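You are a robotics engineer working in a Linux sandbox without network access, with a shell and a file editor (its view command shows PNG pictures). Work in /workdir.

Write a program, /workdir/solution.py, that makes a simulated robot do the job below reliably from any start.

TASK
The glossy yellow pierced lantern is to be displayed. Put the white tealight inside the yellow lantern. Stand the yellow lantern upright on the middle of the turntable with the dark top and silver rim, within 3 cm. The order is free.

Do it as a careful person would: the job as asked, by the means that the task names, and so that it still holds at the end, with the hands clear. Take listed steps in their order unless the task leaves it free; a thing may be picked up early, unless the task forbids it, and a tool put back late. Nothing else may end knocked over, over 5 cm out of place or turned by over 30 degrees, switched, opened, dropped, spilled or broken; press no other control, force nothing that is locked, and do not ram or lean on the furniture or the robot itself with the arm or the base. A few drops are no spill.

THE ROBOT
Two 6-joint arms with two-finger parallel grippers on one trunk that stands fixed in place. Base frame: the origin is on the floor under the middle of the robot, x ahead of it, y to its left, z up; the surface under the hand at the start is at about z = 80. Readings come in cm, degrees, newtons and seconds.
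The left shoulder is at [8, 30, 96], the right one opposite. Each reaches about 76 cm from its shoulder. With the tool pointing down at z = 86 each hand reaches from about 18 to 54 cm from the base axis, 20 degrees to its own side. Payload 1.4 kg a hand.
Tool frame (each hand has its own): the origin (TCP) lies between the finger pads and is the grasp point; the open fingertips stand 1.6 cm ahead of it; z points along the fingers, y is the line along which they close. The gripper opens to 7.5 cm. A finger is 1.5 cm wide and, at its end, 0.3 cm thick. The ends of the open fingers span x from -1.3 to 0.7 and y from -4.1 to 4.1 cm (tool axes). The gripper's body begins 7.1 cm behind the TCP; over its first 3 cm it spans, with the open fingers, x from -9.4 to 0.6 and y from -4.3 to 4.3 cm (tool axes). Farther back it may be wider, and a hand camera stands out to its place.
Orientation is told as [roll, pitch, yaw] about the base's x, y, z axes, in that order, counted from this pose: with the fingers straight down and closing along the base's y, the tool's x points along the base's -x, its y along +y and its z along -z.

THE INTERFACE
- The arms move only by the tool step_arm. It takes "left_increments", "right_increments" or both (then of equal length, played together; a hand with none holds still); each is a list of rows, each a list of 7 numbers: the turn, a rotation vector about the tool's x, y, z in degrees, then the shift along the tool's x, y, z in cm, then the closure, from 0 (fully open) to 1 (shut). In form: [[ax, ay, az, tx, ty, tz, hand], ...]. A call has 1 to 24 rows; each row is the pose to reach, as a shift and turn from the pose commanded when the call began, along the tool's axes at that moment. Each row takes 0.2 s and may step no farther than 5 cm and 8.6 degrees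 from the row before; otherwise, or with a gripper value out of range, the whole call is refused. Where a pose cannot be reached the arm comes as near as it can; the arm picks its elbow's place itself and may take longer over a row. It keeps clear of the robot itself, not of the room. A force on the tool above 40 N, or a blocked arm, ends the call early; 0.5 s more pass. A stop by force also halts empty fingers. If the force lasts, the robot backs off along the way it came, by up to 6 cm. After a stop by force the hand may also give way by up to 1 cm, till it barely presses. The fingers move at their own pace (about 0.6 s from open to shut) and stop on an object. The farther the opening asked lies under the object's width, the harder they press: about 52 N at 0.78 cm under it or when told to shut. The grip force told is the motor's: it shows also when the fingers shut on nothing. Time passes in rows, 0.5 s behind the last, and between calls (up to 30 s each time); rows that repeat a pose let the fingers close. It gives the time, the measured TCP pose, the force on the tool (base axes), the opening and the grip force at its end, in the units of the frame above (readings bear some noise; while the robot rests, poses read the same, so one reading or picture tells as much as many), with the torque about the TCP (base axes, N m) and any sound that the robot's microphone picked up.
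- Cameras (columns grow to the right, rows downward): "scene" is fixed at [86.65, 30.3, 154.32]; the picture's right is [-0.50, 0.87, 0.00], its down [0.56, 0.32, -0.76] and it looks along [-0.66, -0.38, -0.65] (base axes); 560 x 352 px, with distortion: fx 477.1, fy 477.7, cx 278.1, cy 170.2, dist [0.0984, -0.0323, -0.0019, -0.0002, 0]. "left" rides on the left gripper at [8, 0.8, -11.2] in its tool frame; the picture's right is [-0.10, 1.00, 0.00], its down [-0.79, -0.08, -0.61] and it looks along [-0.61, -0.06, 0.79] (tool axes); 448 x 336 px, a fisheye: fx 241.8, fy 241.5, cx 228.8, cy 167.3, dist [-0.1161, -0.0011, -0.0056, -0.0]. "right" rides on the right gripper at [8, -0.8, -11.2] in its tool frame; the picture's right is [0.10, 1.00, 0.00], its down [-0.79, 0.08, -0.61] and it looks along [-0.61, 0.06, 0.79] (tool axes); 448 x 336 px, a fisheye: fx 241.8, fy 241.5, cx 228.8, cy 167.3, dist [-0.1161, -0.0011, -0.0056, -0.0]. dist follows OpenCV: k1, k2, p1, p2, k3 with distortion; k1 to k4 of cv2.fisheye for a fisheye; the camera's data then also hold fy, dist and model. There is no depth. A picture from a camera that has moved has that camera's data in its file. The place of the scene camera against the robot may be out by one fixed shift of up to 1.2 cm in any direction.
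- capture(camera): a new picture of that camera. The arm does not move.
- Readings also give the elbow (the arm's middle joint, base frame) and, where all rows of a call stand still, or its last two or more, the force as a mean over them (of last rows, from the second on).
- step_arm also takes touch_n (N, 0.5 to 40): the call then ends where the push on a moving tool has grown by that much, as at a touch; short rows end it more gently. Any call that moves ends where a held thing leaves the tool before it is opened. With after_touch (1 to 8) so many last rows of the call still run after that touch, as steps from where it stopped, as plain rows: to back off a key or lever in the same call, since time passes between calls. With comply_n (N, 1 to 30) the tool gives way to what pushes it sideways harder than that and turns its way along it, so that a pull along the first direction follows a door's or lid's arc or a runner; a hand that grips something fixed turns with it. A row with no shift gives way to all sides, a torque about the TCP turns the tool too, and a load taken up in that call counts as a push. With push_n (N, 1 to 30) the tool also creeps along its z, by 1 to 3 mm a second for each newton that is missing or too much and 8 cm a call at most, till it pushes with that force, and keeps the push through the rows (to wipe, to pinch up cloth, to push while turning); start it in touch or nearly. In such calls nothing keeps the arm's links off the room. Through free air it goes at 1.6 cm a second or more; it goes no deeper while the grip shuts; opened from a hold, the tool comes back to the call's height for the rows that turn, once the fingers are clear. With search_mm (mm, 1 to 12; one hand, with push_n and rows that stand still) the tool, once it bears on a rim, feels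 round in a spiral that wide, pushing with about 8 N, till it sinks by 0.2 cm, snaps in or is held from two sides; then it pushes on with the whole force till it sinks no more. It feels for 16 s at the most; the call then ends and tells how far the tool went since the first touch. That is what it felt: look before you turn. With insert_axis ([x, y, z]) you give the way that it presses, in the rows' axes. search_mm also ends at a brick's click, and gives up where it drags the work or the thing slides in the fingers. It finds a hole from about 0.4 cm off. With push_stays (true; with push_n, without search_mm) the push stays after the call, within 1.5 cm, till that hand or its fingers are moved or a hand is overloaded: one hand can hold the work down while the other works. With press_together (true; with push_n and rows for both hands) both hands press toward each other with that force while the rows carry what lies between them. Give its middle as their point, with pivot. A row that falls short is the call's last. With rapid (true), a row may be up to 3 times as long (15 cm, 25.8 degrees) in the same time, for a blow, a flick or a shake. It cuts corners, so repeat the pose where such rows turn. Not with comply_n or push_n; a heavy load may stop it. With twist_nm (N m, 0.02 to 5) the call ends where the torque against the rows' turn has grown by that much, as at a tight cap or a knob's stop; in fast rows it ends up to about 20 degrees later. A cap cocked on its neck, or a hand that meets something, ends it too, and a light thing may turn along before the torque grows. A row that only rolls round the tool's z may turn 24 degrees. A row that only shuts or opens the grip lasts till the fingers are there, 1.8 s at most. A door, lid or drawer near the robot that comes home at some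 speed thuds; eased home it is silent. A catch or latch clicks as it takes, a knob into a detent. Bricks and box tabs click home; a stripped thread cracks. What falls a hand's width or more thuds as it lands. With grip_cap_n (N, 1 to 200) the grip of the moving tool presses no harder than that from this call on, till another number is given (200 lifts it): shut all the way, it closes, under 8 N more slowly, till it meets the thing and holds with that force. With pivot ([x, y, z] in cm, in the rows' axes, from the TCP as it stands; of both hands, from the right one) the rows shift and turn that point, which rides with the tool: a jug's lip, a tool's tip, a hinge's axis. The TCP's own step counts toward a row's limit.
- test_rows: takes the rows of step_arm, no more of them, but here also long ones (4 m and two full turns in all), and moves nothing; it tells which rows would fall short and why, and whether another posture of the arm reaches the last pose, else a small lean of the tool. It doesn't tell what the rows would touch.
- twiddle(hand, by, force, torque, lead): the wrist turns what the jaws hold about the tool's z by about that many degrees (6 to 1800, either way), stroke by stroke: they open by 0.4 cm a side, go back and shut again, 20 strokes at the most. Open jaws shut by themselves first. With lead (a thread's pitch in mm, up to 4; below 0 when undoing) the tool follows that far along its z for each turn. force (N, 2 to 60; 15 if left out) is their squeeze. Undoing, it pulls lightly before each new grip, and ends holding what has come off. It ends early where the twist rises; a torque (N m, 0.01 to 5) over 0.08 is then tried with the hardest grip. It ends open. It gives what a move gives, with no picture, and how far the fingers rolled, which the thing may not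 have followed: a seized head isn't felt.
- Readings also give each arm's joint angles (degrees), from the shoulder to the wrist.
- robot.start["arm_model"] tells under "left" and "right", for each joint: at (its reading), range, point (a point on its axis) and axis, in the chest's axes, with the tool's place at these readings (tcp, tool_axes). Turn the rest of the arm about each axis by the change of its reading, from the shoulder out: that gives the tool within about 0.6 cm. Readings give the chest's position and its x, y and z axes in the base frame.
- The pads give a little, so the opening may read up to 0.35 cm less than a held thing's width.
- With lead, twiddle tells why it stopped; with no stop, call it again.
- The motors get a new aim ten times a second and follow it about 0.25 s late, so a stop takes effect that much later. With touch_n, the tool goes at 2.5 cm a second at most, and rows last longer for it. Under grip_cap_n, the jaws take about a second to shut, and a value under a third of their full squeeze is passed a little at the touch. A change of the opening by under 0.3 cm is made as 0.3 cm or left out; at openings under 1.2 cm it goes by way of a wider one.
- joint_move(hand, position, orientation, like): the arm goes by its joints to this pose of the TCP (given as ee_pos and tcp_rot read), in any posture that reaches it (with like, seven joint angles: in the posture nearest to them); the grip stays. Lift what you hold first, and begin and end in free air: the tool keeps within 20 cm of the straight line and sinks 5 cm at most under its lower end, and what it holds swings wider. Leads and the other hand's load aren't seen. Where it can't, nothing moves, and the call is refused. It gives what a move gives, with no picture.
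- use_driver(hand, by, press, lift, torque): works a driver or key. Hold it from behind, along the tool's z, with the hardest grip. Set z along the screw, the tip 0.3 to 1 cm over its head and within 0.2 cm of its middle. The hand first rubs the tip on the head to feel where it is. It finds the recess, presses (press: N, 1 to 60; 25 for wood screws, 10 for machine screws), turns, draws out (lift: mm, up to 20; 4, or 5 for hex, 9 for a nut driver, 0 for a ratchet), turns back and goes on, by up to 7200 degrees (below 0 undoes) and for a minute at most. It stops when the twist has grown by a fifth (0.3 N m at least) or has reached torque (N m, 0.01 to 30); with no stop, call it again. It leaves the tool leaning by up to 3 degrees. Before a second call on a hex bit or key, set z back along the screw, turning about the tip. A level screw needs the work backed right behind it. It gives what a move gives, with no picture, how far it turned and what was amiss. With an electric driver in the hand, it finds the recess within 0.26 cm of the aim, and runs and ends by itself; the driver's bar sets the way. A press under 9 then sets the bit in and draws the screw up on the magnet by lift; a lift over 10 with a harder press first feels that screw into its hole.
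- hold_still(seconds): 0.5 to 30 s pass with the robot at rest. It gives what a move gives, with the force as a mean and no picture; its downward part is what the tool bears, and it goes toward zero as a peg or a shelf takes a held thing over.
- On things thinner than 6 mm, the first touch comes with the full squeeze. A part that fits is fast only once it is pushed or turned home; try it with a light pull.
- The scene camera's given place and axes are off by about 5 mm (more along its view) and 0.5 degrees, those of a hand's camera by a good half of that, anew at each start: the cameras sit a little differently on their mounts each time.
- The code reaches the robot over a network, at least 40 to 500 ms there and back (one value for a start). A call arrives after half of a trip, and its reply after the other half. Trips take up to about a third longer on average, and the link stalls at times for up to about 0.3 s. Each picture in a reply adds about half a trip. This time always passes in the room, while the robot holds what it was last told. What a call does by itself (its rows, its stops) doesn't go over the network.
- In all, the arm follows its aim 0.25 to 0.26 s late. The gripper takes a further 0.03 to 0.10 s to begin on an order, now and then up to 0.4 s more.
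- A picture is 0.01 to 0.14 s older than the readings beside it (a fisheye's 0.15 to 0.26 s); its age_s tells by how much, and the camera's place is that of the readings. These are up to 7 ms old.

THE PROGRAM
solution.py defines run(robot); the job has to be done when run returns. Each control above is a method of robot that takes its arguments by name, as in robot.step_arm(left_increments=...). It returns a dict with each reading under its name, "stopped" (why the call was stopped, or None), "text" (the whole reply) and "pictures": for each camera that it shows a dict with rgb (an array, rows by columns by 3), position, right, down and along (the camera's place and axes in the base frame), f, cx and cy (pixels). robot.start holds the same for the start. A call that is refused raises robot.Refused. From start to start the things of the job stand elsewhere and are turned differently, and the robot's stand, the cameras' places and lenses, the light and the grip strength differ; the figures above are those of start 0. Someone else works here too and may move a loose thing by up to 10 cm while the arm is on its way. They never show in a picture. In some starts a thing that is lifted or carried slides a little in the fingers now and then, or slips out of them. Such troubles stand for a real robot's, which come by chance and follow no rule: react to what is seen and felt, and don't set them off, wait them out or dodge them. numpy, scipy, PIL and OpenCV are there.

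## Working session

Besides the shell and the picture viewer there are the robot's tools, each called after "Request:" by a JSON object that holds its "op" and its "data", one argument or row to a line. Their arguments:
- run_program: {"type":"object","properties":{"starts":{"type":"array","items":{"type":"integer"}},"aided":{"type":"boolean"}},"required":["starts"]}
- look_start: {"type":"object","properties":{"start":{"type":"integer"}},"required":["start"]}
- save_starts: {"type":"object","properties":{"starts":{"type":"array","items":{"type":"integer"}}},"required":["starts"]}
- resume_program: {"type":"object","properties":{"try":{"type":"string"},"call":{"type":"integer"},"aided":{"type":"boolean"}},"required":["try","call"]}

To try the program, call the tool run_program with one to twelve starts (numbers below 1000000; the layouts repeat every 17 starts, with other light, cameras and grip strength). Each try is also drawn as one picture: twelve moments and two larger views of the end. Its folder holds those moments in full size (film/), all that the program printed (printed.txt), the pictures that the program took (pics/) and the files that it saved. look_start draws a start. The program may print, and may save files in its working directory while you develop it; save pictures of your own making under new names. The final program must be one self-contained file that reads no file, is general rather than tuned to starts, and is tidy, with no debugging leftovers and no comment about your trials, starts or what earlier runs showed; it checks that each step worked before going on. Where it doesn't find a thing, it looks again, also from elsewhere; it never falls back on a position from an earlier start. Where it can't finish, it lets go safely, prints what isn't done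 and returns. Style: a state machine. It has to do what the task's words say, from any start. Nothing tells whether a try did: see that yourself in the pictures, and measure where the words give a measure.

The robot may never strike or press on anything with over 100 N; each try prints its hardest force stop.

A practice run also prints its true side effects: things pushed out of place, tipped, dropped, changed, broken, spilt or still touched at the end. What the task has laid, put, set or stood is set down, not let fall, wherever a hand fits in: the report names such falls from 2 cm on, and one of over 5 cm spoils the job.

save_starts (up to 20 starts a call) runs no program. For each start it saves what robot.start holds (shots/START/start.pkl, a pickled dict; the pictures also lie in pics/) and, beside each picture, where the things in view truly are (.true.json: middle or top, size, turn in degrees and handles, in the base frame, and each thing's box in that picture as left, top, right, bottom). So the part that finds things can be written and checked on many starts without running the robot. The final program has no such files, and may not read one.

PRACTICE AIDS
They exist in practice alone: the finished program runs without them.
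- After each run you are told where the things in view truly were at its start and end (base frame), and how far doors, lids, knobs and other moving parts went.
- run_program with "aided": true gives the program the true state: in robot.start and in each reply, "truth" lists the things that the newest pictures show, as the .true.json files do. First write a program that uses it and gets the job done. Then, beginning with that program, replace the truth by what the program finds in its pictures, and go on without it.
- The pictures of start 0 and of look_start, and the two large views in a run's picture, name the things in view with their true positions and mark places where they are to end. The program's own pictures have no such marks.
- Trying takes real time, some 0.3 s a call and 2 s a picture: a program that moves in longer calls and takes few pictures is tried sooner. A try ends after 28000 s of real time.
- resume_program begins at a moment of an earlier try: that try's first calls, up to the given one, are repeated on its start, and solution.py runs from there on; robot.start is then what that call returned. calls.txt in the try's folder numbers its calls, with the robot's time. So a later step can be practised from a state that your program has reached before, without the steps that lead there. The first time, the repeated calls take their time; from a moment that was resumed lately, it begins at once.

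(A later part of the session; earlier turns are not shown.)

```bash
cd /workdir; cat src/a_geometry.py src/b_vision.py
```

```text
"""Put the white tealight into the yellow lantern and stand the lantern on the turntable.

Lengths are in cm, angles in degrees, places in the robot's base frame.
"""
import copy
from collections import Counter
from dataclasses import dataclass
from enum import Enum, auto

import cv2
import numpy as np
from scipy.linalg import block_diag
from scipy.spatial import ConvexHull
from scipy.spatial.transform import Rotation

HANDS = ("right", "left")
UP = np.array([0.0, 0.0, 1.0])
TABLE_Z = 80.0

# The things, as (radius, height above the foot) profiles.
LANTERN_PROFILE = [(3.2, 0.0), (3.9, 0.5), (4.4, 1.2), (4.8, 2.0), (4.95, 3.0), (5.03, 4.5),
                   (5.0, 6.0), (4.98, 7.5), (4.95, 8.7), (4.83, 8.93)]
LANTERN_R, LANTERN_H, MOUTH_R, LANTERN_FLOOR, WALL_SLOPE = 5.1, 8.9, 4.3, 0.6, 4.0
TEALIGHT_R, TEALIGHT_H, WAX_R, WAX_H = 1.9, 1.6, 1.76, 1.5
PLATTER_PROFILE = [(14.4, 12.5), (15.0, 11.3)]
PLATTER_R, PLATTER_H = 15.0, 12.5

# One finger in tool axes, y counted from its pad: outer edge, tip, far edge of the pad.
FINGER_OUTLINE = np.array([[0.65, 2.31, -4.9], [0.65, 1.51, -3.0], [0.65, 0.7, -1.0], [0.65, 0.5, 0.3],
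                           [0.65, 0.28, 1.5], [0.65, 0.0, 1.6], [-0.32, 0.0, 1.5], [-1.47, 0.0, 0.3],
                           [-2.53, 0.0, -1.3], [-3.94, 0.0, -3.5]])
FINGER_ROOT = np.array([[0.7, 2.4, -5.0], [0.7, 2.4, -7.0], [0.7, 0.0, -7.0], [-6.5, 0.0, -6.0],
                        [-6.5, 2.4, -7.0], [0.65, 0.7, -1.0], [-2.53, 0.0, -1.3]])
FULL_OPENING = 7.5


# ---------------------------------------------------------------- geometry

def turn(rotvec):
    return Rotation.from_rotvec(rotvec, degrees=True).as_matrix()


def turn_between(a, b):
    """The rotation vector that takes the axes a to the axes b, along the axes a."""
    return Rotation.from_matrix(a.T @ b).as_rotvec(degrees=True)


def unit(v):
    return v / (np.linalg.norm(v, axis=-1, keepdims=True) + 1e-12)


def level(azimuth):
    angle = np.radians(azimuth)
    return np.stack([np.cos(angle), np.sin(angle), np.zeros_like(angle)], -1)


def dot(a, b):
    return (a * b).sum(-1)


def gap(a, b):
    """The distance between two places, seen from above."""
    return np.linalg.norm((np.asarray(a) - b)[..., :2], axis=-1)


def within(places, low, high):
    return ((places[..., :2] > low) & (places[..., :2] < high)).all(-1)


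def ring(radius, height, count=90):
    angle = np.arange(count) * 2 * np.pi / count
    return np.stack([radius * np.cos(angle), radius * np.sin(angle), np.full(count, float(height))], -1)


def solid(profile):
    return np.concatenate([ring(r, h) for r, h in profile])


def tool_axes(roll, pitch, yaw):
    return Rotation.from_euler("xyz", [roll, pitch, yaw], degrees=True).as_matrix() @ np.diag([-1.0, 1.0, -1.0])


@dataclass
class Pose:
    p: np.ndarray
    R: np.ndarray

    def __matmul__(self, other):
        return Pose(self.p + self.R @ other.p, self.R @ other.R)

    def inverse(self):
        return Pose(-self.R.T @ self.p, self.R.T)

    def carry(self, points):
        return self.p + np.asarray(points) @ self.R.T

    def shifted(self, shift):
        return Pose(self.p + shift, self.R)

    def toward(self, other, part):
        return Pose(self.p + part * (other.p - self.p), self.R @ turn(part * turn_between(self.R, other.R)))


def read_pose(reply, hand):
    return Pose(np.array(reply[hand + "_ee_pos"], float), tool_axes(*reply[hand + "_tcp_rot"]))


def both_fingers(points, opening):
    """The points of one finger, mirrored to the two fingers at this opening."""
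    return [(points + [0, opening / 2, 0]) * [1, side, 1] for side in (1, -1)]


# ---------------------------------------------------------------- pictures

class View:
    """A picture with its camera model and the mask of the pixels that show the room."""

    def __init__(self, picture):
        self.rgb = cv2.GaussianBlur(picture["rgb"].astype(np.float32), (0, 0), 0.6)
        red, green, blue = np.moveaxis(self.rgb, -1, 0)
        self.grey = self.rgb.mean(-1)
        self.log_grey = np.log(self.grey + 8)
        self.yellowness = (red + green) / 2 - blue
        self.yellow = ((green - blue > 0.5 * green + 4) & (red > 1.08 * green)).astype(np.uint8)
        self.tint = (self.rgb.max(-1) - self.rgb.min(-1)) / (self.rgb.max(-1) + 15)
        axes = np.array([picture["right"], picture["down"], picture["along"]], float).T
        self.pose = Pose(np.array(picture["position"], float), Rotation.from_matrix(axes).as_matrix())
        self.focal = np.array([picture["f"], picture.get("fy", picture["f"])], float)
        self.centre = np.array([picture["cx"], picture["cy"]], float)
        self.dist = np.array(picture.get("dist", np.zeros(5)), float)
        self.fisheye = picture.get("model") == "fisheye"
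        self.usable = np.zeros(self.grey.shape, np.uint8)
        self.usable[2:-2, 2:-2] = 1
        if self.fisheye:
            rows, cols = np.indices(self.grey.shape)
            self.usable[np.hypot(cols - self.centre[0], rows - self.centre[1]) > 0.49 * cols.shape[1]] = 0

    def at(self, pose):
        view = copy.copy(self)
        view.pose = pose
        return view

    def _pixels(self, q):
        k = self.dist
        if self.fisheye:
            radius = np.hypot(q[..., 0], q[..., 1]) + 1e-12
            angle = np.minimum(np.arctan2(radius, q[..., 2]), 1.35)
            a2 = angle ** 2
            xy = q[..., :2] * (angle * (1 + a2 * (k[0] + a2 * (k[1] + a2 * (k[2] + a2 * k[3])))) / radius)[..., None]
        else:
            x, y = np.moveaxis(q[..., :2] / np.maximum(q[..., 2:], 1e-3), -1, 0)
            r2 = np.minimum(x * x + y * y, 1.5)
            gain = 1 + r2 * (k[0] + r2 * (k[1] + r2 * k[4]))
            xy = np.stack([x * gain + 2 * k[2] * x * y + k[3] * (r2 + 2 * x * x),
                           y * gain + 2 * k[3] * x * y + k[2] * (r2 + 2 * y * y)], -1)
        return xy * self.focal + self.centre

    def project(self, points):
        return self._pixels((np.asarray(points, float) - self.pose.p) @ self.pose.R)

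    def rays(self, pixels):
        wanted = (np.asarray(pixels, float) - self.centre) / self.focal
        xy = wanted.copy()
        for _ in range(20):
            radius = np.linalg.norm(xy, axis=-1, keepdims=True) + 1e-12
            q = np.concatenate([xy * np.sin(radius) / radius, np.cos(radius)] if self.fisheye
                               else [xy, np.ones_like(radius)], -1)
            xy = xy + wanted - (self._pixels(q) - self.centre) / self.focal
        return unit(q) @ self.pose.R.T

    def on_plane(self, pixels, z):
        ray = self.rays(pixels)
        return self.pose.p + ray * ((z - self.pose.p[2]) / np.minimum(ray[..., 2:], -1e-3))

    def shows(self, pixels):
        return sample(self.usable, pixels, cv2.INTER_NEAREST, cv2.BORDER_CONSTANT) > 0

    def hide(self, points, margin=3):
        """Masks out what the convex body with these corners covers."""
        cover = np.zeros_like(self.usable)
        cv2.fillConvexPoly(cover, cv2.convexHull(self.project(points).round().astype(np.int32)), 1)
        self.usable[cv2.dilate(cover, np.ones((2 * margin + 1,) * 2, np.uint8)) > 0] = 0

    def from_above(self, low, high, z, cell):
        """A grid on a level plane and the pixels that show it."""
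        x, y = np.meshgrid(np.arange(low[0], high[0], cell), np.arange(low[1], high[1], cell), indexing="ij")
        grid = np.stack([x, y, np.full_like(x, z)], -1)
        return grid, self.project(grid)


def sample(image, pixels, method=cv2.INTER_CUBIC, border=cv2.BORDER_REPLICATE):
    table = np.clip(pixels, -1e4, 1e4).astype(np.float32).reshape(-1, pixels.shape[-2], 2)
    values = cv2.remap(image, table, None, method, borderMode=border)
    return values.reshape(pixels.shape[:-1] + image.shape[2:])


def find_edges(view, image, pixels, normals, reach):
    """Searches along the normals for a fall of the image's value (any change, if it has colours).

    Gives the edges' pixels and their strengths.
    """
    offsets = np.arange(-reach - 1, reach + 1.01, 0.5)
    lines = pixels[:, None] + offsets[:, None] * normals[:, None]
    along = (normals[:, ::-1] * [1, -1])[:, None]
    values = sum(sample(image, lines + k * along) for k in (-1, 0, 1)) / 3
    fall = values[:, :-2] - values[:, 2:]
    if fall.ndim == 3:
        fall = np.linalg.norm(fall, axis=-1)
    before, here, after = fall[:, :-2], fall[:, 1:-1], fall[:, 2:]
    offsets = offsets[2:-2]
    peak = (here > before) & (here >= after) & (here > 0) & view.shows(lines)[:, 2:-2]
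    merit = np.where(peak, np.sqrt(np.abs(here)) * np.exp(-(offsets / reach) ** 2), 0)
    best = np.arange(len(pixels)), merit.argmax(1)
    a, b, c = before[best], here[best], after[best]
    offset = offsets[best[1]] + np.clip(0.25 * (a - c) / np.minimum(a - 2 * b + c, -1e-6), -0.5, 0.5)
    return pixels + offset[:, None] * normals, np.where(peak[best], b, 0)


def robust_fit(misfit, start, mean, information, softness, rounds=4):
    """Gauss-Newton with a Cauchy loss and a Gaussian prior; gives the estimate and its information."""
    x = np.array(start, float)
    for _ in range(rounds):
        r = misfit(x)
        jacobian = np.stack([(misfit(x + 1e-3 * e) - r) / 1e-3 for e in np.eye(len(x))], 1)
        weighted = jacobian.T / (1 + (r / softness) ** 2)
        total = information + weighted @ jacobian
        x -= np.linalg.solve(total, weighted @ r + information @ (x - mean))
    return x, total


def camera_mount(view, opening):
    """The shift of a hand camera on its mount, told by the fingers' outline; the view is in tool axes."""
    pieces = [(0, 5), (1, 5), (2, 3), (3, 3), (4, 1), (6, 3), (7, 4), (8, 5)]
    points, ways = [], []
    for side, outline in zip((1, -1), both_fingers(FINGER_OUTLINE, opening)):
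        for i, count in pieces:
            for part in (np.arange(count) + 0.5) / count:
                points.append(outline[i] + part * (outline[i + 1] - outline[i]))
                ways.append(side * (outline[i + 1] - outline[i]))
    points, ways, shift = np.array(points), np.array(ways), np.zeros(3)
    for reach in (12, 8, 5, 3, 2):
        pixels = view.project(points - shift)
        normals = unit(view.project(points - shift + 0.01 * ways) - pixels)[:, ::-1] * [-1, 1]
        edges, strength = find_edges(view, -view.log_grey, pixels, normals, reach)
        found = strength > 0.05
        shift, _ = robust_fit(lambda s: ((view.project(points - s) - edges) * normals).sum(1)[found],
                              shift, np.zeros(3), np.eye(3) / 0.3 ** 2, max(0.4, reach / 4))
    return shift


@dataclass
class Shape:
    """A convex thing, as its outline is found in a picture."""
    points: np.ndarray
    samples: int
    image: str
    contrast: float

    def outline(self, eye):
        """Evenly spaced points of the silhouette; the eye is given in the thing's own frame."""
        ahead = unit(self.points.mean(0) - eye)
        across = unit(np.cross(ahead, [0.3, 0.5, 0.81]))
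        q = self.points - eye
        flat = np.stack([q @ across, q @ np.cross(ahead, across)], -1) / np.maximum(q @ ahead, 0.3)[:, None]
        corners = ConvexHull(flat, qhull_options="QJ").vertices
        corners = np.r_[corners, corners[0]]
        length = np.r_[0, np.cumsum(np.linalg.norm(np.diff(np.arctan(flat[corners]), axis=0), axis=1))]
        marks = (np.arange(self.samples) + 0.5) * length[-1] / self.samples
        return np.stack([np.interp(marks, length, self.points[corners, i]) for i in range(3)], -1)


SHAPES = {"lantern": Shape(solid(LANTERN_PROFILE), 90, "yellowness", 5.0),
          "tealight": Shape(ring(WAX_R, WAX_H), 36, "log_grey", 0.012),
          "turntable": Shape(solid(PLATTER_PROFILE), 120, "rgb", 7.0)}


@dataclass
class Sighting:
    """A shape fitted to a picture, with the edges that bear it out."""
    pose: Pose
    points: np.ndarray
    edges: np.ndarray
    normals: np.ndarray
    in_view: float
    matched: float

    def misfit(self, view, pose):
        return ((view.project(pose.carry(self.points)) - self.edges) * self.normals).sum(1)


def fit_shape(view, shape, guess, reaches, height_sd=1.5, tilt_sd=3.0):
    """Fits a thing's place and tilt to the edges near its expected outline."""
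    def placed(x):
        return Pose(guess.p + x[:3], guess.R @ turn([x[3], x[4], 0]))

    information = np.diag(np.array([10.0, 10.0, height_sd, tilt_sd, tilt_sd]) ** -2)
    x = np.zeros(5)
    for reach in reaches:
        pose = placed(x)
        points = shape.outline(pose.inverse().carry(view.pose.p))
        pixels = view.project(pose.carry(points))
        normals = unit(np.roll(pixels, -1, 0) - np.roll(pixels, 1, 0))[:, ::-1] * [1, -1]
        normals *= np.sign(((pixels - pixels.mean(0)) * normals).sum())
        edges, strength = find_edges(view, getattr(view, shape.image), pixels, normals, reach)
        shown = view.shows(pixels)
        found = shown & (strength > shape.contrast)
        seen = Sighting(pose, points[found], edges[found], normals[found], shown.mean(), 0.0)
        if found.sum() < 6:
            return seen
        x, _ = robust_fit(lambda v: seen.misfit(view, placed(v)), x, np.zeros(5), information,
                          max(0.5, reach / 4), rounds=3)
    seen.pose = placed(x)
    seen.matched = (np.abs(seen.misfit(view, seen.pose)) < 1.0).sum() / shape.samples
    return seen


def pixels_per_cm(view, place):
    return view.focal[0] / np.linalg.norm(place - view.pose.p)


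def narrowing(reach):
    """Search widths in pixels, from this one down."""
    return [r for r in (20, 13, 9, 6, 4) if r <= reach] + [3, 2, 2]


def upright(place):
    return Pose(np.array(place, float), np.eye(3))


def best_fit(view, shape, places, reach):
    """The best of the fits that start at these places and search so many cm wide; the first good one will do."""
    best = None
    for place in places:
        seen = fit_shape(view, shape, upright(place), narrowing(reach * pixels_per_cm(view, place)))
        best = seen if best is None or seen.matched > best.matched else best
        if best.matched > max(0.5, 0.85 * best.in_view):
            break
    return best


def peaks(score, count, apart):
    """The cells of the highest local maxima."""
    local = (score == cv2.dilate(score, np.ones((apart, apart), np.uint8))) & (score > 0)
    cells = np.argwhere(local)
    return [tuple(c) for c in cells[np.argsort(-score[local])[:count]]]


def shifted(image, offset):
    """The image's values at this offset from each cell."""
    matrix = np.array([[1, 0, offset[1]], [0, 1, offset[0]]], np.float32)
    return cv2.warpAffine(image, matrix, image.shape[::-1], flags=cv2.INTER_LINEAR | cv2.WARP_INVERSE_MAP)


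def yellow_patches(view):
    """The convex outlines of the yellow patches, the largest first."""
    mask = cv2.morphologyEx(view.yellow * view.usable, cv2.MORPH_CLOSE, np.ones((5, 5), np.uint8))
    hulls = [cv2.convexHull(c) for c in cv2.findContours(mask, cv2.RETR_EXTERNAL, cv2.CHAIN_APPROX_SIMPLE)[0]]
    return sorted((hull for hull in hulls if cv2.contourArea(hull) > 120), key=cv2.contourArea, reverse=True)


def fit_patch(view, hull, guess):
    """Roughly fits the lantern to a patch's filled outline, where the edges of its holes cannot mislead."""
    plain = copy.copy(view)
    filled = cv2.fillConvexPoly(np.zeros_like(view.grey), hull, 60.0)
    plain.yellowness = cv2.GaussianBlur(filled, (0, 0), 1.0)
    plain.usable = cv2.erode(view.usable, np.ones((7, 7), np.uint8))
    reaches = [max(3, round(cm * pixels_per_cm(view, guess.p))) for cm in (5, 4, 3, 2, 1)]
    return fit_shape(plain, SHAPES["lantern"], guess, reaches, height_sd=0.5, tilt_sd=0.1).pose


def find_lantern(view, low, high, z):
    """The lantern standing at this height: the yellow patch that has its outline and size."""
    fits = []
    for hull in yellow_patches(view):
        moments = cv2.moments(hull)
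        middle = view.on_plane(np.array([moments["m10"], moments["m01"]]) / moments["m00"], z + LANTERN_H / 2)
        if within(middle, low - 8, high + 8) and moments["m00"] > 15 * pixels_per_cm(view, middle) ** 2:
            rough = np.r_[middle[:2], z]
            around = [rough + 3 * level(a) for a in range(0, 360, 60)]
            fits.append(best_fit(view, SHAPES["lantern"], [fit_patch(view, hull, upright(rough)).p] + around, 2.0))
    best = max((seen for seen in fits if within(seen.pose.p, low, high)), key=lambda seen: seen.matched, default=None)
    return best if best and best.matched > max(0.3, 0.45 * best.in_view) else None


def stands_upright(seen):
    """Whether a sighting of the lantern bears out the whole outline of a standing one."""
    return bool(seen) and seen.matched > 0.66 * seen.in_view and seen.pose.R[2, 2] > np.cos(np.radians(15))


def find_turntable(view, low, high, z):
    """The turntable: the one large circle at the platter's height."""
    cell, radius = 0.5, PLATTER_PROFILE[0][0] + 0.2
    grid, pixels = view.from_above(low - radius - 2, high + radius + 2, z + PLATTER_H, cell)
    shown = cv2.erode(view.shows(pixels).astype(np.uint8), np.ones((5, 5), np.uint8))
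    top = cv2.GaussianBlur(sample(view.log_grey, pixels), (0, 0), 0.8)
    gx, gy = np.gradient(top)
    size = np.hypot(gx, gy) + 1e-6
    weight = shown * np.minimum(size / 0.05, 1) / size ** 2
    n = int(radius / cell) + 4
    x, y = np.mgrid[-n:n + 1, -n:n + 1] * cell
    band = np.exp(-((np.hypot(x, y) - radius) / 0.7) ** 2)
    band /= band.sum() * (x * x + y * y + 1e-6)
    score = sum(cv2.filter2D((weight * field).astype(np.float32), -1, band * kernel, borderType=cv2.BORDER_CONSTANT)
                for field, kernel in ((gx * gx - gy * gy, x * x - y * y), (2 * gx * gy, 2 * x * y)))
    score[~within(grid, low, high)] = 0
    score[unit(view.pose.p - grid)[..., 2] < 0.33] = 0
    places = [np.r_[grid[c][:2], z] for c in peaks(score, 4, 3)]
    best = best_fit(view, SHAPES["turntable"], places, 1.0)
    if best and best.matched > 0.25:
        middle = np.r_[best.pose.p[:2], z]
        around = [middle + far * level(a) for far in (2, 4) for a in range(0, 360, 60)]
        best = best_fit(view, SHAPES["turntable"], [best.pose.p] + around, 1.0)
    return best if best and best.matched > max(0.4, 0.68 * best.in_view) else None


def find_tealight(view, low, high, z):
    """The tealight: a small, plain, pale disc with a sharp dark outline, on a ground of its own shade."""
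    cell = 0.2
    grid, pixels = view.from_above(low - 3, high + 3, z + WAX_H, cell)
    shown = view.shows(pixels).astype(np.float32)
    top = sample(view.log_grey, pixels)
    tinted = (sample(view.tint, pixels) > 0.3).astype(np.float32)
    middle = cv2.GaussianBlur(top, (0, 0), 0.6 / cell)
    score, count = np.zeros_like(top), np.zeros_like(top)
    for way in ring(1 / cell, 0, 24):
        core, wax, near, far, ground = (shifted(top, r * way) for r in (0.8, 1.35, 1.8, 2.05, 2.7))
        usable = shifted(shown, 1.35 * way) * shifted(shown, 2.05 * way)
        sharp = np.clip((wax - np.minimum(near, far) - 1.5 * np.abs(core - wax)) / 0.07, -1, 1)
        uneven = np.clip(np.abs(wax - middle) / 0.1 - 0.5, 0, 1)
        alien = 0.7 * np.clip(np.abs(ground - middle) / 0.3 - 1, 0, 1) * shifted(shown, 2.7 * way)
        score += usable * (sharp - uneven - alien - shifted(tinted, way) - shifted(tinted, 2.3 * way))
        count += usable
    score = score / np.maximum(count, 20)
    score[middle < np.percentile(view.log_grey[view.usable > 0], 90) - 1.0] = 0
    score[~within(grid, low, high)] = 0
    best, best_merit = None, 1.3
    for c in peaks(score, 4, 9):
        seen = fit_shape(view, SHAPES["tealight"], upright([*grid[c][:2], z]),
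                         narrowing(0.3 * pixels_per_cm(view, grid[c])), height_sd=1.0, tilt_sd=1.0)
        if score[c] > 0.5 and score[c] + seen.matched > best_merit:
            best, best_merit = seen, score[c] + seen.matched
    return best


def pale_area_inside(view, lantern):
    """How many cm^2 look white at a tealight's height in the lantern, and how many show through its mouth."""
    cell, height = 0.15, LANTERN_FLOOR + WAX_H
    grid, pixels = view.from_above(lantern[:2] - 4, lantern[:2] + 4, lantern[2] + height, cell)
    to_eye = view.pose.p - grid
    at_mouth = grid + to_eye * (LANTERN_H - height) / to_eye[..., 2:]
    shown = view.shows(pixels) & (gap(grid, lantern) < 3.4) & (gap(at_mouth, lantern) < MOUTH_R - 0.15)
    red, _, blue = np.moveaxis(sample(view.rgb, pixels), -1, 0)
    return (shown & (blue > 0.4 * red)).sum() * cell ** 2, shown.sum() * cell ** 2


def bare_table(view, grid, lantern):
    """Which places of the grid look like the table around the lantern."""
    pixels = view.project(grid)
    colour, shown = np.log(sample(view.rgb, pixels, cv2.INTER_LINEAR) + 8), view.shows(pixels)
    around = colour[shown & (gap(grid, lantern) < 18)]
    if len(around) < 200:
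        return np.zeros(shown.shape, bool)
    ratio = colour - np.median(around[around.mean(1) >= np.percentile(around.mean(1), 75)], 0)
    return shown & (ratio.mean(-1) > -0.55) & (np.ptp(ratio, axis=-1) < 0.2)


FINDERS = {"turntable": find_turntable, "lantern": find_lantern, "tealight": find_tealight}
```

```bash
cd /workdir; cat src/c_world.py src/d_arm.py
```

```text
# ---------------------------------------------------------------- what is known of the room

def joint_effects(model, angles):
    """How a degree more in each joint turns and shifts the tool, along the tool's axes."""
    link, axes, points = upright(np.zeros(3)), [], []
    for axis, point, change in zip(np.array(model["axis"]), np.array(model["point"]), np.subtract(angles, model["at"])):
        axes.append(link.R @ axis)
        points.append(link.carry(point))
        link = link @ Pose(point - turn(change * axis) @ point, turn(change * axis))
    to_tool = (link @ Pose(np.array(model["tcp"]), np.array(model["tool_axes"]).T)).inverse()
    axes, points = np.array(axes) @ to_tool.R.T, to_tool.carry(points)
    return np.c_[axes, np.radians(1) * np.cross(points, axes)].T


class World:
    """A Kalman filter over the things' places and the errors of the scene camera and of both hands.

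    A camera's error is a turn and a shift along its own axes. A hand's error is made up of lasting offsets
    in its joints and of a small turn and shift that change with its posture. A thing's place is its foot's middle.
    """
    WORKSPACE = np.array([20.0, -60.0]), np.array([75.0, 45.0])
    SCENE_SD = [0.5, 0.5, 0.5, 0.8, 0.8, 0.8]
    JOINT_SD = [1.2, 1.0, 1.0, 1.1, 1.7, 1.2, 3.0]
    POSTURE_SD = [0.5, 0.7, 0.5, 0.25, 0.25, 0.25]
    PIXEL_SD, EDGE_BIAS_SD = 2.0, 0.5

    def __init__(self, start):
        priors = {"scene": self.SCENE_SD, **{hand: self.JOINT_SD + self.POSTURE_SD for hand in HANDS},
                  **{name: [20.0, 20.0, 0.15] for name in FINDERS}}
        ends = np.cumsum([len(sd) for sd in priors.values()])
        self.slot = {name: np.arange(end - len(sd), end) for (name, sd), end in zip(priors.items(), ends)}
        self.x = np.zeros(ends[-1])
        self.cov = np.diag(np.concatenate(list(priors.values())) ** 2)
        self.known = set()
        self.arm_model = start["arm_model"]
        self.effects = {"scene": np.eye(6)}
        self.posture = {hand: read_pose(start, hand) for hand in HANDS}
        self.mount = {}
        for name in FINDERS:
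            self.x[self.slot[name][2]] = TABLE_Z
        for hand in HANDS:
            view = View(start["pictures"][hand])
            in_tool = self.posture[hand].inverse() @ view.pose
            self.mount[hand] = in_tool.shifted(camera_mount(view.at(in_tool), start[hand + "_gripper_width"]))
        self.follow(start)

    def __getitem__(self, name):
        return self.x[self.slot[name]].copy()

    def follow(self, reply):
        """Takes note of the arms' postures."""
        for hand in HANDS:
            self.effects[hand] = np.c_[joint_effects(self.arm_model[hand], reply[hand + "_joint angles"]), np.eye(6)]

    def error(self, name, values=None):
        twist = self.effects[name] @ (self[name] if values is None else values)
        return Pose(twist[3:], turn(twist[:3]))

    def assume(self, name, place, sd=5.0, height_sd=0.15):
        """Drops what was known of a thing's place in favour of this rough one."""
        slot = self.slot[name]
        self.x[slot] = place
        self.cov[slot, :] = self.cov[:, slot] = 0
        self.cov[slot, slot] = np.array([sd, sd, height_sd]) ** 2
        self.known.add(name)

    def forget(self, name):
        self.assume(name, [*self[name][:2], TABLE_Z], sd=20.0)
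        self.known.discard(name)

    def view(self, picture, camera, reply):
        """The picture with its camera where it is believed to be, and the hand's own parts masked out."""
        view = View(picture)
        view.camera, view.read, view.mount = camera, view.pose, upright(np.zeros(3))
        if camera in HANDS:
            view.read, view.mount = read_pose(reply, camera), self.mount[camera]
            self._drift(camera, view.read)
            own = view.at(view.mount)
            for part in (FINGER_OUTLINE[2:9], FINGER_ROOT):
                for corners in both_fingers(part, reply[camera + "_gripper_width"]):
                    own.hide(corners)
            own.hide([[x, y, z] for x in (0.9, -9) for y in (-5, 5) for z in (-6.1, -12)])
        view.pose = self._camera_pose(view, self[camera])
        return view

    def _camera_pose(self, view, values):
        return view.read @ self.error(view.camera, values) @ view.mount

    def _drift(self, hand, pose):
        """The farther a hand has moved, the less holds of what was learnt about its last posture."""
        last, self.posture[hand] = self.posture[hand], pose
        way = np.linalg.norm(pose.p - last.p) + 0.3 * np.linalg.norm(turn_between(last.R, pose.R))
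        kept, slot = np.exp(-0.1 - way / 25), self.slot[hand][-6:]
        self.x[slot] *= kept
        self.cov[slot, :] *= kept
        self.cov[:, slot] *= kept
        self.cov[slot, slot] += (1 - kept ** 2) * np.square(self.POSTURE_SD)

    def observe(self, view, names, reach=14.0):
        """Looks for these things, learns from those it finds and gives their sightings."""
        found = {}
        for name in names:
            place = self[name]
            low, high = (place[:2] - reach, place[:2] + reach) if name in self.known else self.WORKSPACE
            seen, z = FINDERS[name](view, low, high, place[2]), place[2]
            if name == "lantern" and name not in self.known and "turntable" in self.known:
                middle = self["turntable"] + PLATTER_H * UP
                above = find_lantern(view, middle[:2] - PLATTER_R, middle[:2] + PLATTER_R, middle[2])
                if above and (not seen or abs(above.pose.p[2] - middle[2]) < abs(seen.pose.p[2] - z)):
                    seen, z = above, middle[2]
            if not seen:
                continue
            if name not in self.known or self._surprise(view, name, seen) > 4.0:
                if name == "turntable" and name in self.known and seen.matched < 0.75:
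                    continue
                self.assume(name, [*seen.pose.p[:2], z])
            found[name] = seen
        if found:
            self.learn(view, found)
        return found

    def _surprise(self, view, name, seen):
        """By how many standard deviations the bearing of a sighting differs from the expected one."""
        middle = SHAPES[name].points.mean(0)
        slots = np.r_[self.slot[view.camera], self.slot[name]]

        def pixel(x):
            return view.at(self._camera_pose(view, x[:-3])).project(x[-3:] + middle)

        x = self.x[slots]
        jacobian = np.stack([(pixel(x + 1e-3 * e) - pixel(x)) / 1e-3 for e in np.eye(len(x))], 1)
        floor = 0.15 * pixels_per_cm(view, seen.pose.p) + 1
        spread = jacobian @ self.cov[np.ix_(slots, slots)] @ jacobian.T + floor ** 2 * np.eye(2)
        miss = view.project(seen.pose.carry(middle)) - pixel(x)
        return np.sqrt(miss @ np.linalg.solve(spread, miss))

    def learn(self, view, found):
        """Fits the camera's error and the things' places to the edges; each outline may look a little wider or narrower."""
        slots = np.concatenate([self.slot[name] for name in (view.camera, *found)])
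        size, count = len(self.slot[view.camera]), len(slots)

        def misfit(x):
            moved = view.at(self._camera_pose(view, x[:size]))
            return np.concatenate([seen.misfit(moved, upright(place)) + bias for seen, place, bias
                                   in zip(found.values(), x[size:count].reshape(-1, 3), x[count:])]) / self.PIXEL_SD

        before = self.cov[np.ix_(slots, slots)]
        mean = np.r_[self.x[slots], np.zeros(len(found))]
        information = np.linalg.inv(block_diag(before, self.EDGE_BIAS_SD ** 2 * np.eye(len(found))))
        x, _ = robust_fit(misfit, mean, mean, information, 5.0, rounds=3)
        x, total = robust_fit(misfit, x, mean, information, 0.8 / self.PIXEL_SD)
        gain = self.cov[:, slots] @ information[:count, :count]
        self.x += gain @ (x - mean)[:count]
        self.cov += gain @ (np.linalg.inv(total)[:count, :count] - before) @ gain.T
        view.pose = self._camera_pose(view, self[view.camera])


# ---------------------------------------------------------------- reach and clearance

SHOULDER = {"right": np.array([6.0, -30.0, 96.0]), "left": np.array([6.0, 30.0, 96.0])}
JOINT_RANGE = np.array([[-148, 148], [-88, 118], [-88, 88], [2, 178], [-118, 118]], float)
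UPPER_ARM, FOREARM, WRIST_LINK, WRIST_TO_TCP = 26.39, 25.23, 7.39, np.array([4.39, 0.0, 16.64])
ELBOW_OFFSET, FULL_STRETCH = 13.77, 51.4

# The gripper's body and its camera, in tool axes. They keep above whatever lies about on the table.
HAND_BODY = np.array([[x, y, z] for x in (0.7, -4.4, -9.4) for y in (-4.6, 0, 4.6) for z in (-7.1, -11, -18)]
                     + [[x, y, z] for x in (4.5, 7, 9.3) for y in (-2, 2) for z in (-9.9, -12.5)])
CLUTTER_Z = TABLE_Z + 3.0


def aim(azimuth, tilt, lean=0.0):
    """Tool axes with the fingers tilted from straight down toward this azimuth and the hand leaning to the right."""
    ahead = level(azimuth)
    yawed = np.stack([ahead, np.cross(UP, ahead), np.broadcast_to(UP, ahead.shape)], -1)
    return yawed @ turn([lean, 0, 0]) @ tool_axes(0, -tilt, 0)


def bearing(hand, place):
    offset = place - SHOULDER[hand]
    return np.degrees(np.arctan2(offset[..., 1], offset[..., 0]))


def reach_room(hand, place, axes):
    """About how many cm these tool poses lie within the arm's reach; below 0 they are out of it."""
    x, z = axes[..., 0], axes[..., 2]
    wrist = place - axes @ WRIST_TO_TCP
    swing = bearing(hand, wrist)
    ahead, left = level(swing), level(swing + 90)
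    link = unit(z - dot(z, left)[..., None] * left)
    arm = wrist - WRIST_LINK * link - SHOULDER[hand]
    out, up = dot(arm, ahead) - 2.0, arm[..., 2]
    bend = np.arccos(np.clip((out ** 2 + up ** 2 - UPPER_ARM ** 2 - FOREARM ** 2) / (2 * UPPER_ARM * FOREARM), -1, 1))
    shoulder = np.arctan2(out, up) - np.arctan2(FOREARM * np.sin(bend), UPPER_ARM + FOREARM * np.cos(bend))
    pitch = np.arctan2(dot(link, ahead), link[..., 2]) % (2 * np.pi) - shoulder - bend - np.radians(ELBOW_OFFSET)
    yaw, yaw_axis = np.arccos(np.clip(dot(z, left), -1, 1)), np.cross(left, link)
    roll = np.arctan2(dot(np.cross(yaw_axis, x), z), dot(yaw_axis, x))
    joints = np.degrees(np.stack([np.radians(swing), shoulder, pitch, yaw, roll], -1))
    to_ends = np.minimum(joints - JOINT_RANGE[:, 0], JOINT_RANGE[:, 1] - joints).min(-1)
    return np.minimum(FULL_STRETCH - np.hypot(out, up), to_ends / 3)


def clear_of(points, foot, radius, height):
    """The least distance of each set of points from an upright cylinder."""
    beside, above = gap(points, foot) - radius, points[..., 2] - foot[2] - height
    return np.where((beside > 0) & (above > 0), np.hypot(beside, above), np.maximum(beside, above)).min(-1)
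```

```bash
cd /workdir; cat src/e_plan.py src/f_hands.py
```

```text
# ---------------------------------------------------------------- planning

TEALIGHT_GRIP_H = 2.2       # the TCP above the tealight's foot
PINCH_OPENING = 4.6
CARRY_H = PLATTER_H + 3.3   # the lantern's foot above the table on its way to the platter
SHIFT_H = 1.2               # the same while it is shifted, perhaps from under the platter's edge
BESIDE_PLATTER = PLATTER_R + LANTERN_R + 3.0
TRAVEL_Z = 97.0
ENOUGH_ROOM, AMPLE_ROOM = 1.6, 3.0


def tealight_grip(place, azimuth, tilt):
    """The tool's pose that brings the fingertips to the tealight's sides."""
    back = 0.25 + 0.025 * (tilt - 20)
    return Pose(place + TEALIGHT_GRIP_H * UP - back * level(azimuth), aim(azimuth, tilt))


def release_pose(place, azimuth, tilt):
    """The tool's pose in the lantern's mouth; any deeper, the tapered fingers would wedge in it."""
    depth, ahead = 3.0 - 0.04 * abs(tilt - 20), 0.04 * (tilt - 20)
    return Pose(place + (LANTERN_H - depth) * UP + ahead * level(azimuth), aim(azimuth, tilt))


def rim_pinch(place, azimuth, tilt, side):
    """The tool's pose for pinching the wall; side 1 is the lantern's left, seen along the azimuth.

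    The pads go as deep as the gripper's body allows. They cross the rim along a chord, centred on the lantern.
    """
    axes = aim(0.0, tilt)
    depth = min(3.8, (axes @ HAND_BODY[0])[2] - 1.2)
    edges = FINGER_OUTLINE[5::-1] @ axes.T, np.r_[FINGER_OUTLINE[6:], FINGER_ROOT[3:4]] @ axes.T
    near, far = (np.interp(depth, edge[:, 2], edge[:, 0]) for edge in edges)
    radius = (LANTERN_R + np.sqrt(MOUTH_R ** 2 - ((far - near) / 2) ** 2)) / 2
    offset = side * radius * level(azimuth + 90) - (near + far) / 2 * level(azimuth)
    return Pose(place + (LANTERN_H - depth) * UP + offset, aim(azimuth, tilt, side * WALL_SLOPE))


def lift_top(place, turntable):
    """Where the lift of a lantern from this place ends: beside the platter and above it."""
    nearer = max(gap(place, turntable) - BESIDE_PLATTER, 0) * unit((turntable - place) * [1, 1, 0])
    return np.r_[(place + nearer)[:2], TABLE_Z + CARRY_H]


def on_platter(place):
    return place[2] > TABLE_Z + PLATTER_H / 2


@dataclass
class Plan:
    """How a hand takes a thing and puts it down: one tilt for both, so that it stays upright."""
    hand: str
    tilt: float
    take: float
    put: float
    room: float
    merit: float
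    side: int = 0
    goal: np.ndarray = None


class Planner:
    """Chooses hands and directions that keep clear of the joints' ends, the turntable and the lantern."""
    SWINGS = np.arange(-70.0, 70.1, 7.0)

    def __init__(self, world):
        self.world = world

    def room(self, hand, pose, opening, lantern, engaged=False):
        """The least room, in cm, at these tool poses. An engaged hand is meant to come close to the lantern."""
        read = self.world.error(hand).inverse()
        fingers = np.concatenate(both_fingers(np.r_[FINGER_OUTLINE[::2], FINGER_ROOT], opening))
        body, fingers = (pose.p[..., None, :] + part @ np.swapaxes(pose.R, -1, -2) for part in (HAND_BODY, fingers))
        whole = np.concatenate([body, fingers], -2)
        room = np.min([reach_room(hand, pose.p + pose.R @ read.p, pose.R @ read.R),
                       clear_of(whole, self.world["turntable"], PLATTER_R, PLATTER_H),
                       body[..., 2].min(-1) - CLUTTER_Z], 0)
        return room if engaged else np.minimum(room, clear_of(whole, lantern, LANTERN_R, LANTERN_H))

    def _best_azimuth(self, hand, place, grip, ways, opening, lantern, engaged):
        """The best direction for a grip at a place and for these shifts from it: azimuth, room, merit."""
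        azimuth = bearing(hand, place) + self.SWINGS
        poses = grip(azimuth).shifted(np.array([0 * UP, *ways])[:, None])
        room = self.room(hand, poses, opening, lantern, engaged).min(0)
        merit = np.minimum(room, AMPLE_ROOM) - 0.008 * np.abs(self.SWINGS)
        best = merit.argmax()
        return azimuth[best], room[best], merit[best]

    def tealight(self, lantern, held=None):
        """How to bring the tealight into a lantern standing there; held is the plan it was taken by."""
        place, plans = self.world["tealight"], []
        for hand in [held.hand] if held else HANDS:
            for tilt in held.tilt + np.array([0, -4, 4, -8, 8]) if held else (20, 24, 28, 32, 36):
                put = self._best_azimuth(hand, lantern, lambda a: release_pose(lantern, a, tilt),
                                         [5 * UP, 10 * UP], 4.2, lantern, True)
                take = (held.take, *put[1:]) if held else self._best_azimuth(
                    hand, place, lambda a: tealight_grip(place, a, tilt), [6 * UP, 12 * UP], FULL_OPENING, lantern, False)
                merit = min(take[2], put[2]) + 0.1 * (take[2] + put[2]) - 0.08 * abs(tilt - 20)
                merit -= 0.06 * abs(tilt - held.tilt) if held else 0
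                plans.append(Plan(hand, tilt, take[0], put[0], min(take[1], put[1]), merit))
        return max(plans, key=lambda plan: plan.merit)

    def lantern(self, place, goal, lift):
        """How to bring the lantern from that place to the goal; lift is the way by which it is first raised."""
        plans = []
        for hand in HANDS:
            for side in (1, -1):
                for tilt in (20, 25, 30, 35, 40, 45, 50):
                    take, put = (self._best_azimuth(hand, foot, lambda a: rim_pinch(foot, a, tilt, side),
                                                    ways, PINCH_OPENING, foot, True)
                                 for foot, ways in ((place, [8.5 * UP, 0.4 * lift, 0.7 * lift, lift]), (goal, [7 * UP])))
                    merit = min(take[2], put[2]) + 0.1 * (take[2] + put[2]) - 0.04 * (tilt - 20)
                    plans.append(Plan(hand, tilt, take[0], put[0], min(take[1], put[1]), merit, side, goal))
        return max(plans, key=lambda plan: plan.merit)

    def display(self, place):
        """How to bring the lantern from that place onto the turntable."""
        turntable = self.world["turntable"]
        plan = self.lantern(place, turntable + PLATTER_H * UP, lift_top(place, turntable) - place)
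        if not on_platter(place):
            plan.room = min(plan.room, gap(place, turntable) - PLATTER_R - LANTERN_R - 0.6)
        return plan

    def lookout(self, lantern):
        """A hand and a pose from which its camera sees the lantern's floor, or None."""
        for tilt in (16, 20, 24, 28):
            options = []
            for hand in HANDS:
                azimuth = bearing(hand, lantern) + self.SWINGS
                axes = aim(azimuth, tilt)
                eye = lantern + 26.0 * UP - 24.0 * np.tan(np.radians(tilt + 7)) * level(azimuth)
                poses = Pose(eye - axes @ self.world.mount[hand].p, axes)
                room = self.room(hand, poses, FULL_OPENING, lantern)
                options += [(min(r, AMPLE_ROOM) - 0.02 * abs(swing), hand, Pose(p, R))
                            for r, swing, p, R in zip(room, self.SWINGS, poses.p, poses.R) if r > ENOUGH_ROOM]
            if options:
                return max(options, key=lambda option: option[0])[1:]
        return None

    def shift(self, views, tealight_out):
        """How to shift the lantern over bare table to a place from which the rest can be done, or None."""
        lantern, turntable, tealight = (self.world[name] for name in ("lantern", "turntable", "tealight"))
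        grid = views[0].from_above(lantern[:2] - 32, lantern[:2] + 32, TABLE_Z, 0.5)[0]
        bare = np.any([bare_table(view, grid, lantern) for view in views], 0)
        taken = grid[~bare & (gap(grid, lantern) > LANTERN_R + 2)]
        options = []
        for distance in np.arange(4.0, 25.0, 2.0):
            for way in level(np.arange(0.0, 360.0, 15.0)):
                path = lantern + np.linspace(0, distance, 9)[:, None] * way
                to_platter = gap(path, turntable)
                if to_platter[-1] < BESIDE_PLATTER + 0.5 or to_platter.min() < min(to_platter[0] - 0.2, 22):
                    continue
                if tealight_out and (gap(path[1:], tealight) < np.linspace(7.5, 10, 8)).any():
                    continue
                in_the_way = 0.25 * (gap(taken[:, None], path).min(1) < LANTERN_R + 1.5).sum()
                if in_the_way < 15:
                    options.append((0.04 * distance + 0.12 * in_the_way, path[-1]))
        best = None
        for cost, goal in sorted(options, key=lambda option: option[0]):
            if best and 1.2 * AMPLE_ROOM - cost < best.merit:
                break
            rest = [self.display(goal)] + ([self.tealight(goal)] if tealight_out else [])
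            if min(step.room for step in rest) < 1.0:
                continue
            plan = self.lantern(lantern, goal, SHIFT_H * UP)
            tight = max(0.0, ENOUGH_ROOM + 0.8 - min(step.room for step in rest))
            plan.merit = np.mean([step.merit for step in (plan, *rest)]) - cost - tight
            if plan.room > 0.3 and (best is None or plan.merit > best.merit):
                best = plan
        return best


# ---------------------------------------------------------------- moving and looking

class Mishap(Exception):
    """A step did not go as planned."""


class Hands:
    """Moves the hands to true poses, with their errors as learnt so far, and takes pictures."""
    MAX_ROWS = 24
    FAST, CARRYING, GENTLE = 3.5, 2.0, 0.8      # cm a row

    def __init__(self, robot, world):
        self.robot, self.world, self.reply = robot, world, robot.start
        self.closure = {hand: 0.0 for hand in HANDS}
        self.held_width = {hand: None for hand in HANDS}

    def pose(self, hand):
        return read_pose(self.reply, hand) @ self.world.error(hand)

    def width(self, hand):
        return self.reply[hand + "_gripper_width"]

    def holds(self, hand):
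        wanted = self.held_width[hand]
        return wanted is not None and wanted[0] < self.width(hand) < wanted[1]

    def look(self, camera, names=(), hidden=None):
        """Takes a picture and learns from the named things in it; hidden are the corners of a held thing."""
        view = self.world.view(self.robot.capture(camera=camera)["pictures"][camera], camera, self.reply)
        if hidden is not None:
            view.hide(hidden)
        return view, self.world.observe(view, names)

    def _step(self, hand, rows, **options):
        rows = [[*map(float, row), self.closure[hand]] for row in rows]
        self.reply = self.robot.step_arm(**{hand + "_increments": rows}, **options)
        self.world.follow(self.reply)
        if self.held_width[hand] and not self.holds(hand):
            raise Mishap("what the hand held has slipped out")
        if self.reply["stopped"]:
            raise Mishap(f"the arm was stopped: {self.reply['stopped']}")

    def move(self, hand, *waypoints, pace=FAST):
        """Goes through these poses along straight lines, easing in and out."""
        error = self.world.error(hand).inverse()
        corners = [read_pose(self.reply, hand)] + [pose @ error for pose in waypoints]
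        path = []
        for a, b in zip(corners, corners[1:]):
            count = max(np.linalg.norm(b.p - a.p) / pace, np.linalg.norm(turn_between(a.R, b.R)) / 5.5)
            parts = np.linspace(0, 1, int(np.ceil(1.3 * count)) + 1)[1:]
            path += [a.toward(b, part - 0.3 * np.sin(2 * np.pi * part) / (2 * np.pi)) for part in parts]
        origin = corners[0]
        for first in range(0, len(path), self.MAX_ROWS):
            piece = path[first:first + self.MAX_ROWS]
            self._step(hand, [np.r_[turn_between(origin.R, pose.R), (pose.p - origin.p) @ origin.R] for pose in piece])
            origin = piece[-1]

    def settle(self, hand, target, within=0.25, pace=GENTLE, tries=3):
        """Goes to a pose and corrects what the soft joints leave over; gives the remaining miss."""
        for _ in range(tries):
            self.move(hand, target, pace=pace)
            now = self.pose(hand)
            miss = np.linalg.norm(now.p - target.p)
            if miss < within and np.linalg.norm(turn_between(now.R, target.R)) < 2:
                break
        return miss

    def travel(self, hand, target, height=TRAVEL_Z, pace=FAST):
        """Goes up, over and down to a pose."""
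        now = self.pose(hand)
        corners = [pose.shifted(max(height - pose.p[2], 0) * UP) for pose in (now, target)]
        self.move(hand, *corners, target, pace=pace)
        if np.linalg.norm(self.pose(hand).p - target.p) > 1.0:
            self.move(hand, target, pace=pace)

    def rise(self, hand, height, pace=CARRYING):
        now = self.pose(hand)
        if now.p[2] < height:
            self.move(hand, now.shifted((height - now.p[2]) * UP), pace=pace)

    def open(self, hand, width):
        self.held_width[hand] = None
        self.closure[hand] = float(np.clip(1 - width / FULL_OPENING, 0, 1))
        self._step(hand, np.zeros((3, 6)))

    def grip(self, hand, force, widths):
        """Shuts the fingers and tells whether they have met something of such a width."""
        self.closure[hand] = 1.0
        self._step(hand, np.zeros((5, 6)), grip_cap_n=force)
        if widths[0] < self.width(hand) < widths[1]:
            self.held_width[hand] = widths
        return self.holds(hand)

    def set_down(self, hand, target):
        """Lowers a held thing toward this pose until the ground stops it, and eases the push."""
        self.settle(hand, target.shifted(1.5 * UP), within=0.7)
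        for _ in range(7):
            before = self.pose(hand).p[2]
            self.move(hand, Pose(np.r_[target.p[:2], before - 0.8], target.R), pace=0.3)
            after = self.pose(hand).p[2]
            if before - after < 0.3 and after < target.p[2] + 0.8:
                break
        self.move(hand, self.pose(hand).shifted(0.6 * UP), pace=self.GENTLE)
```

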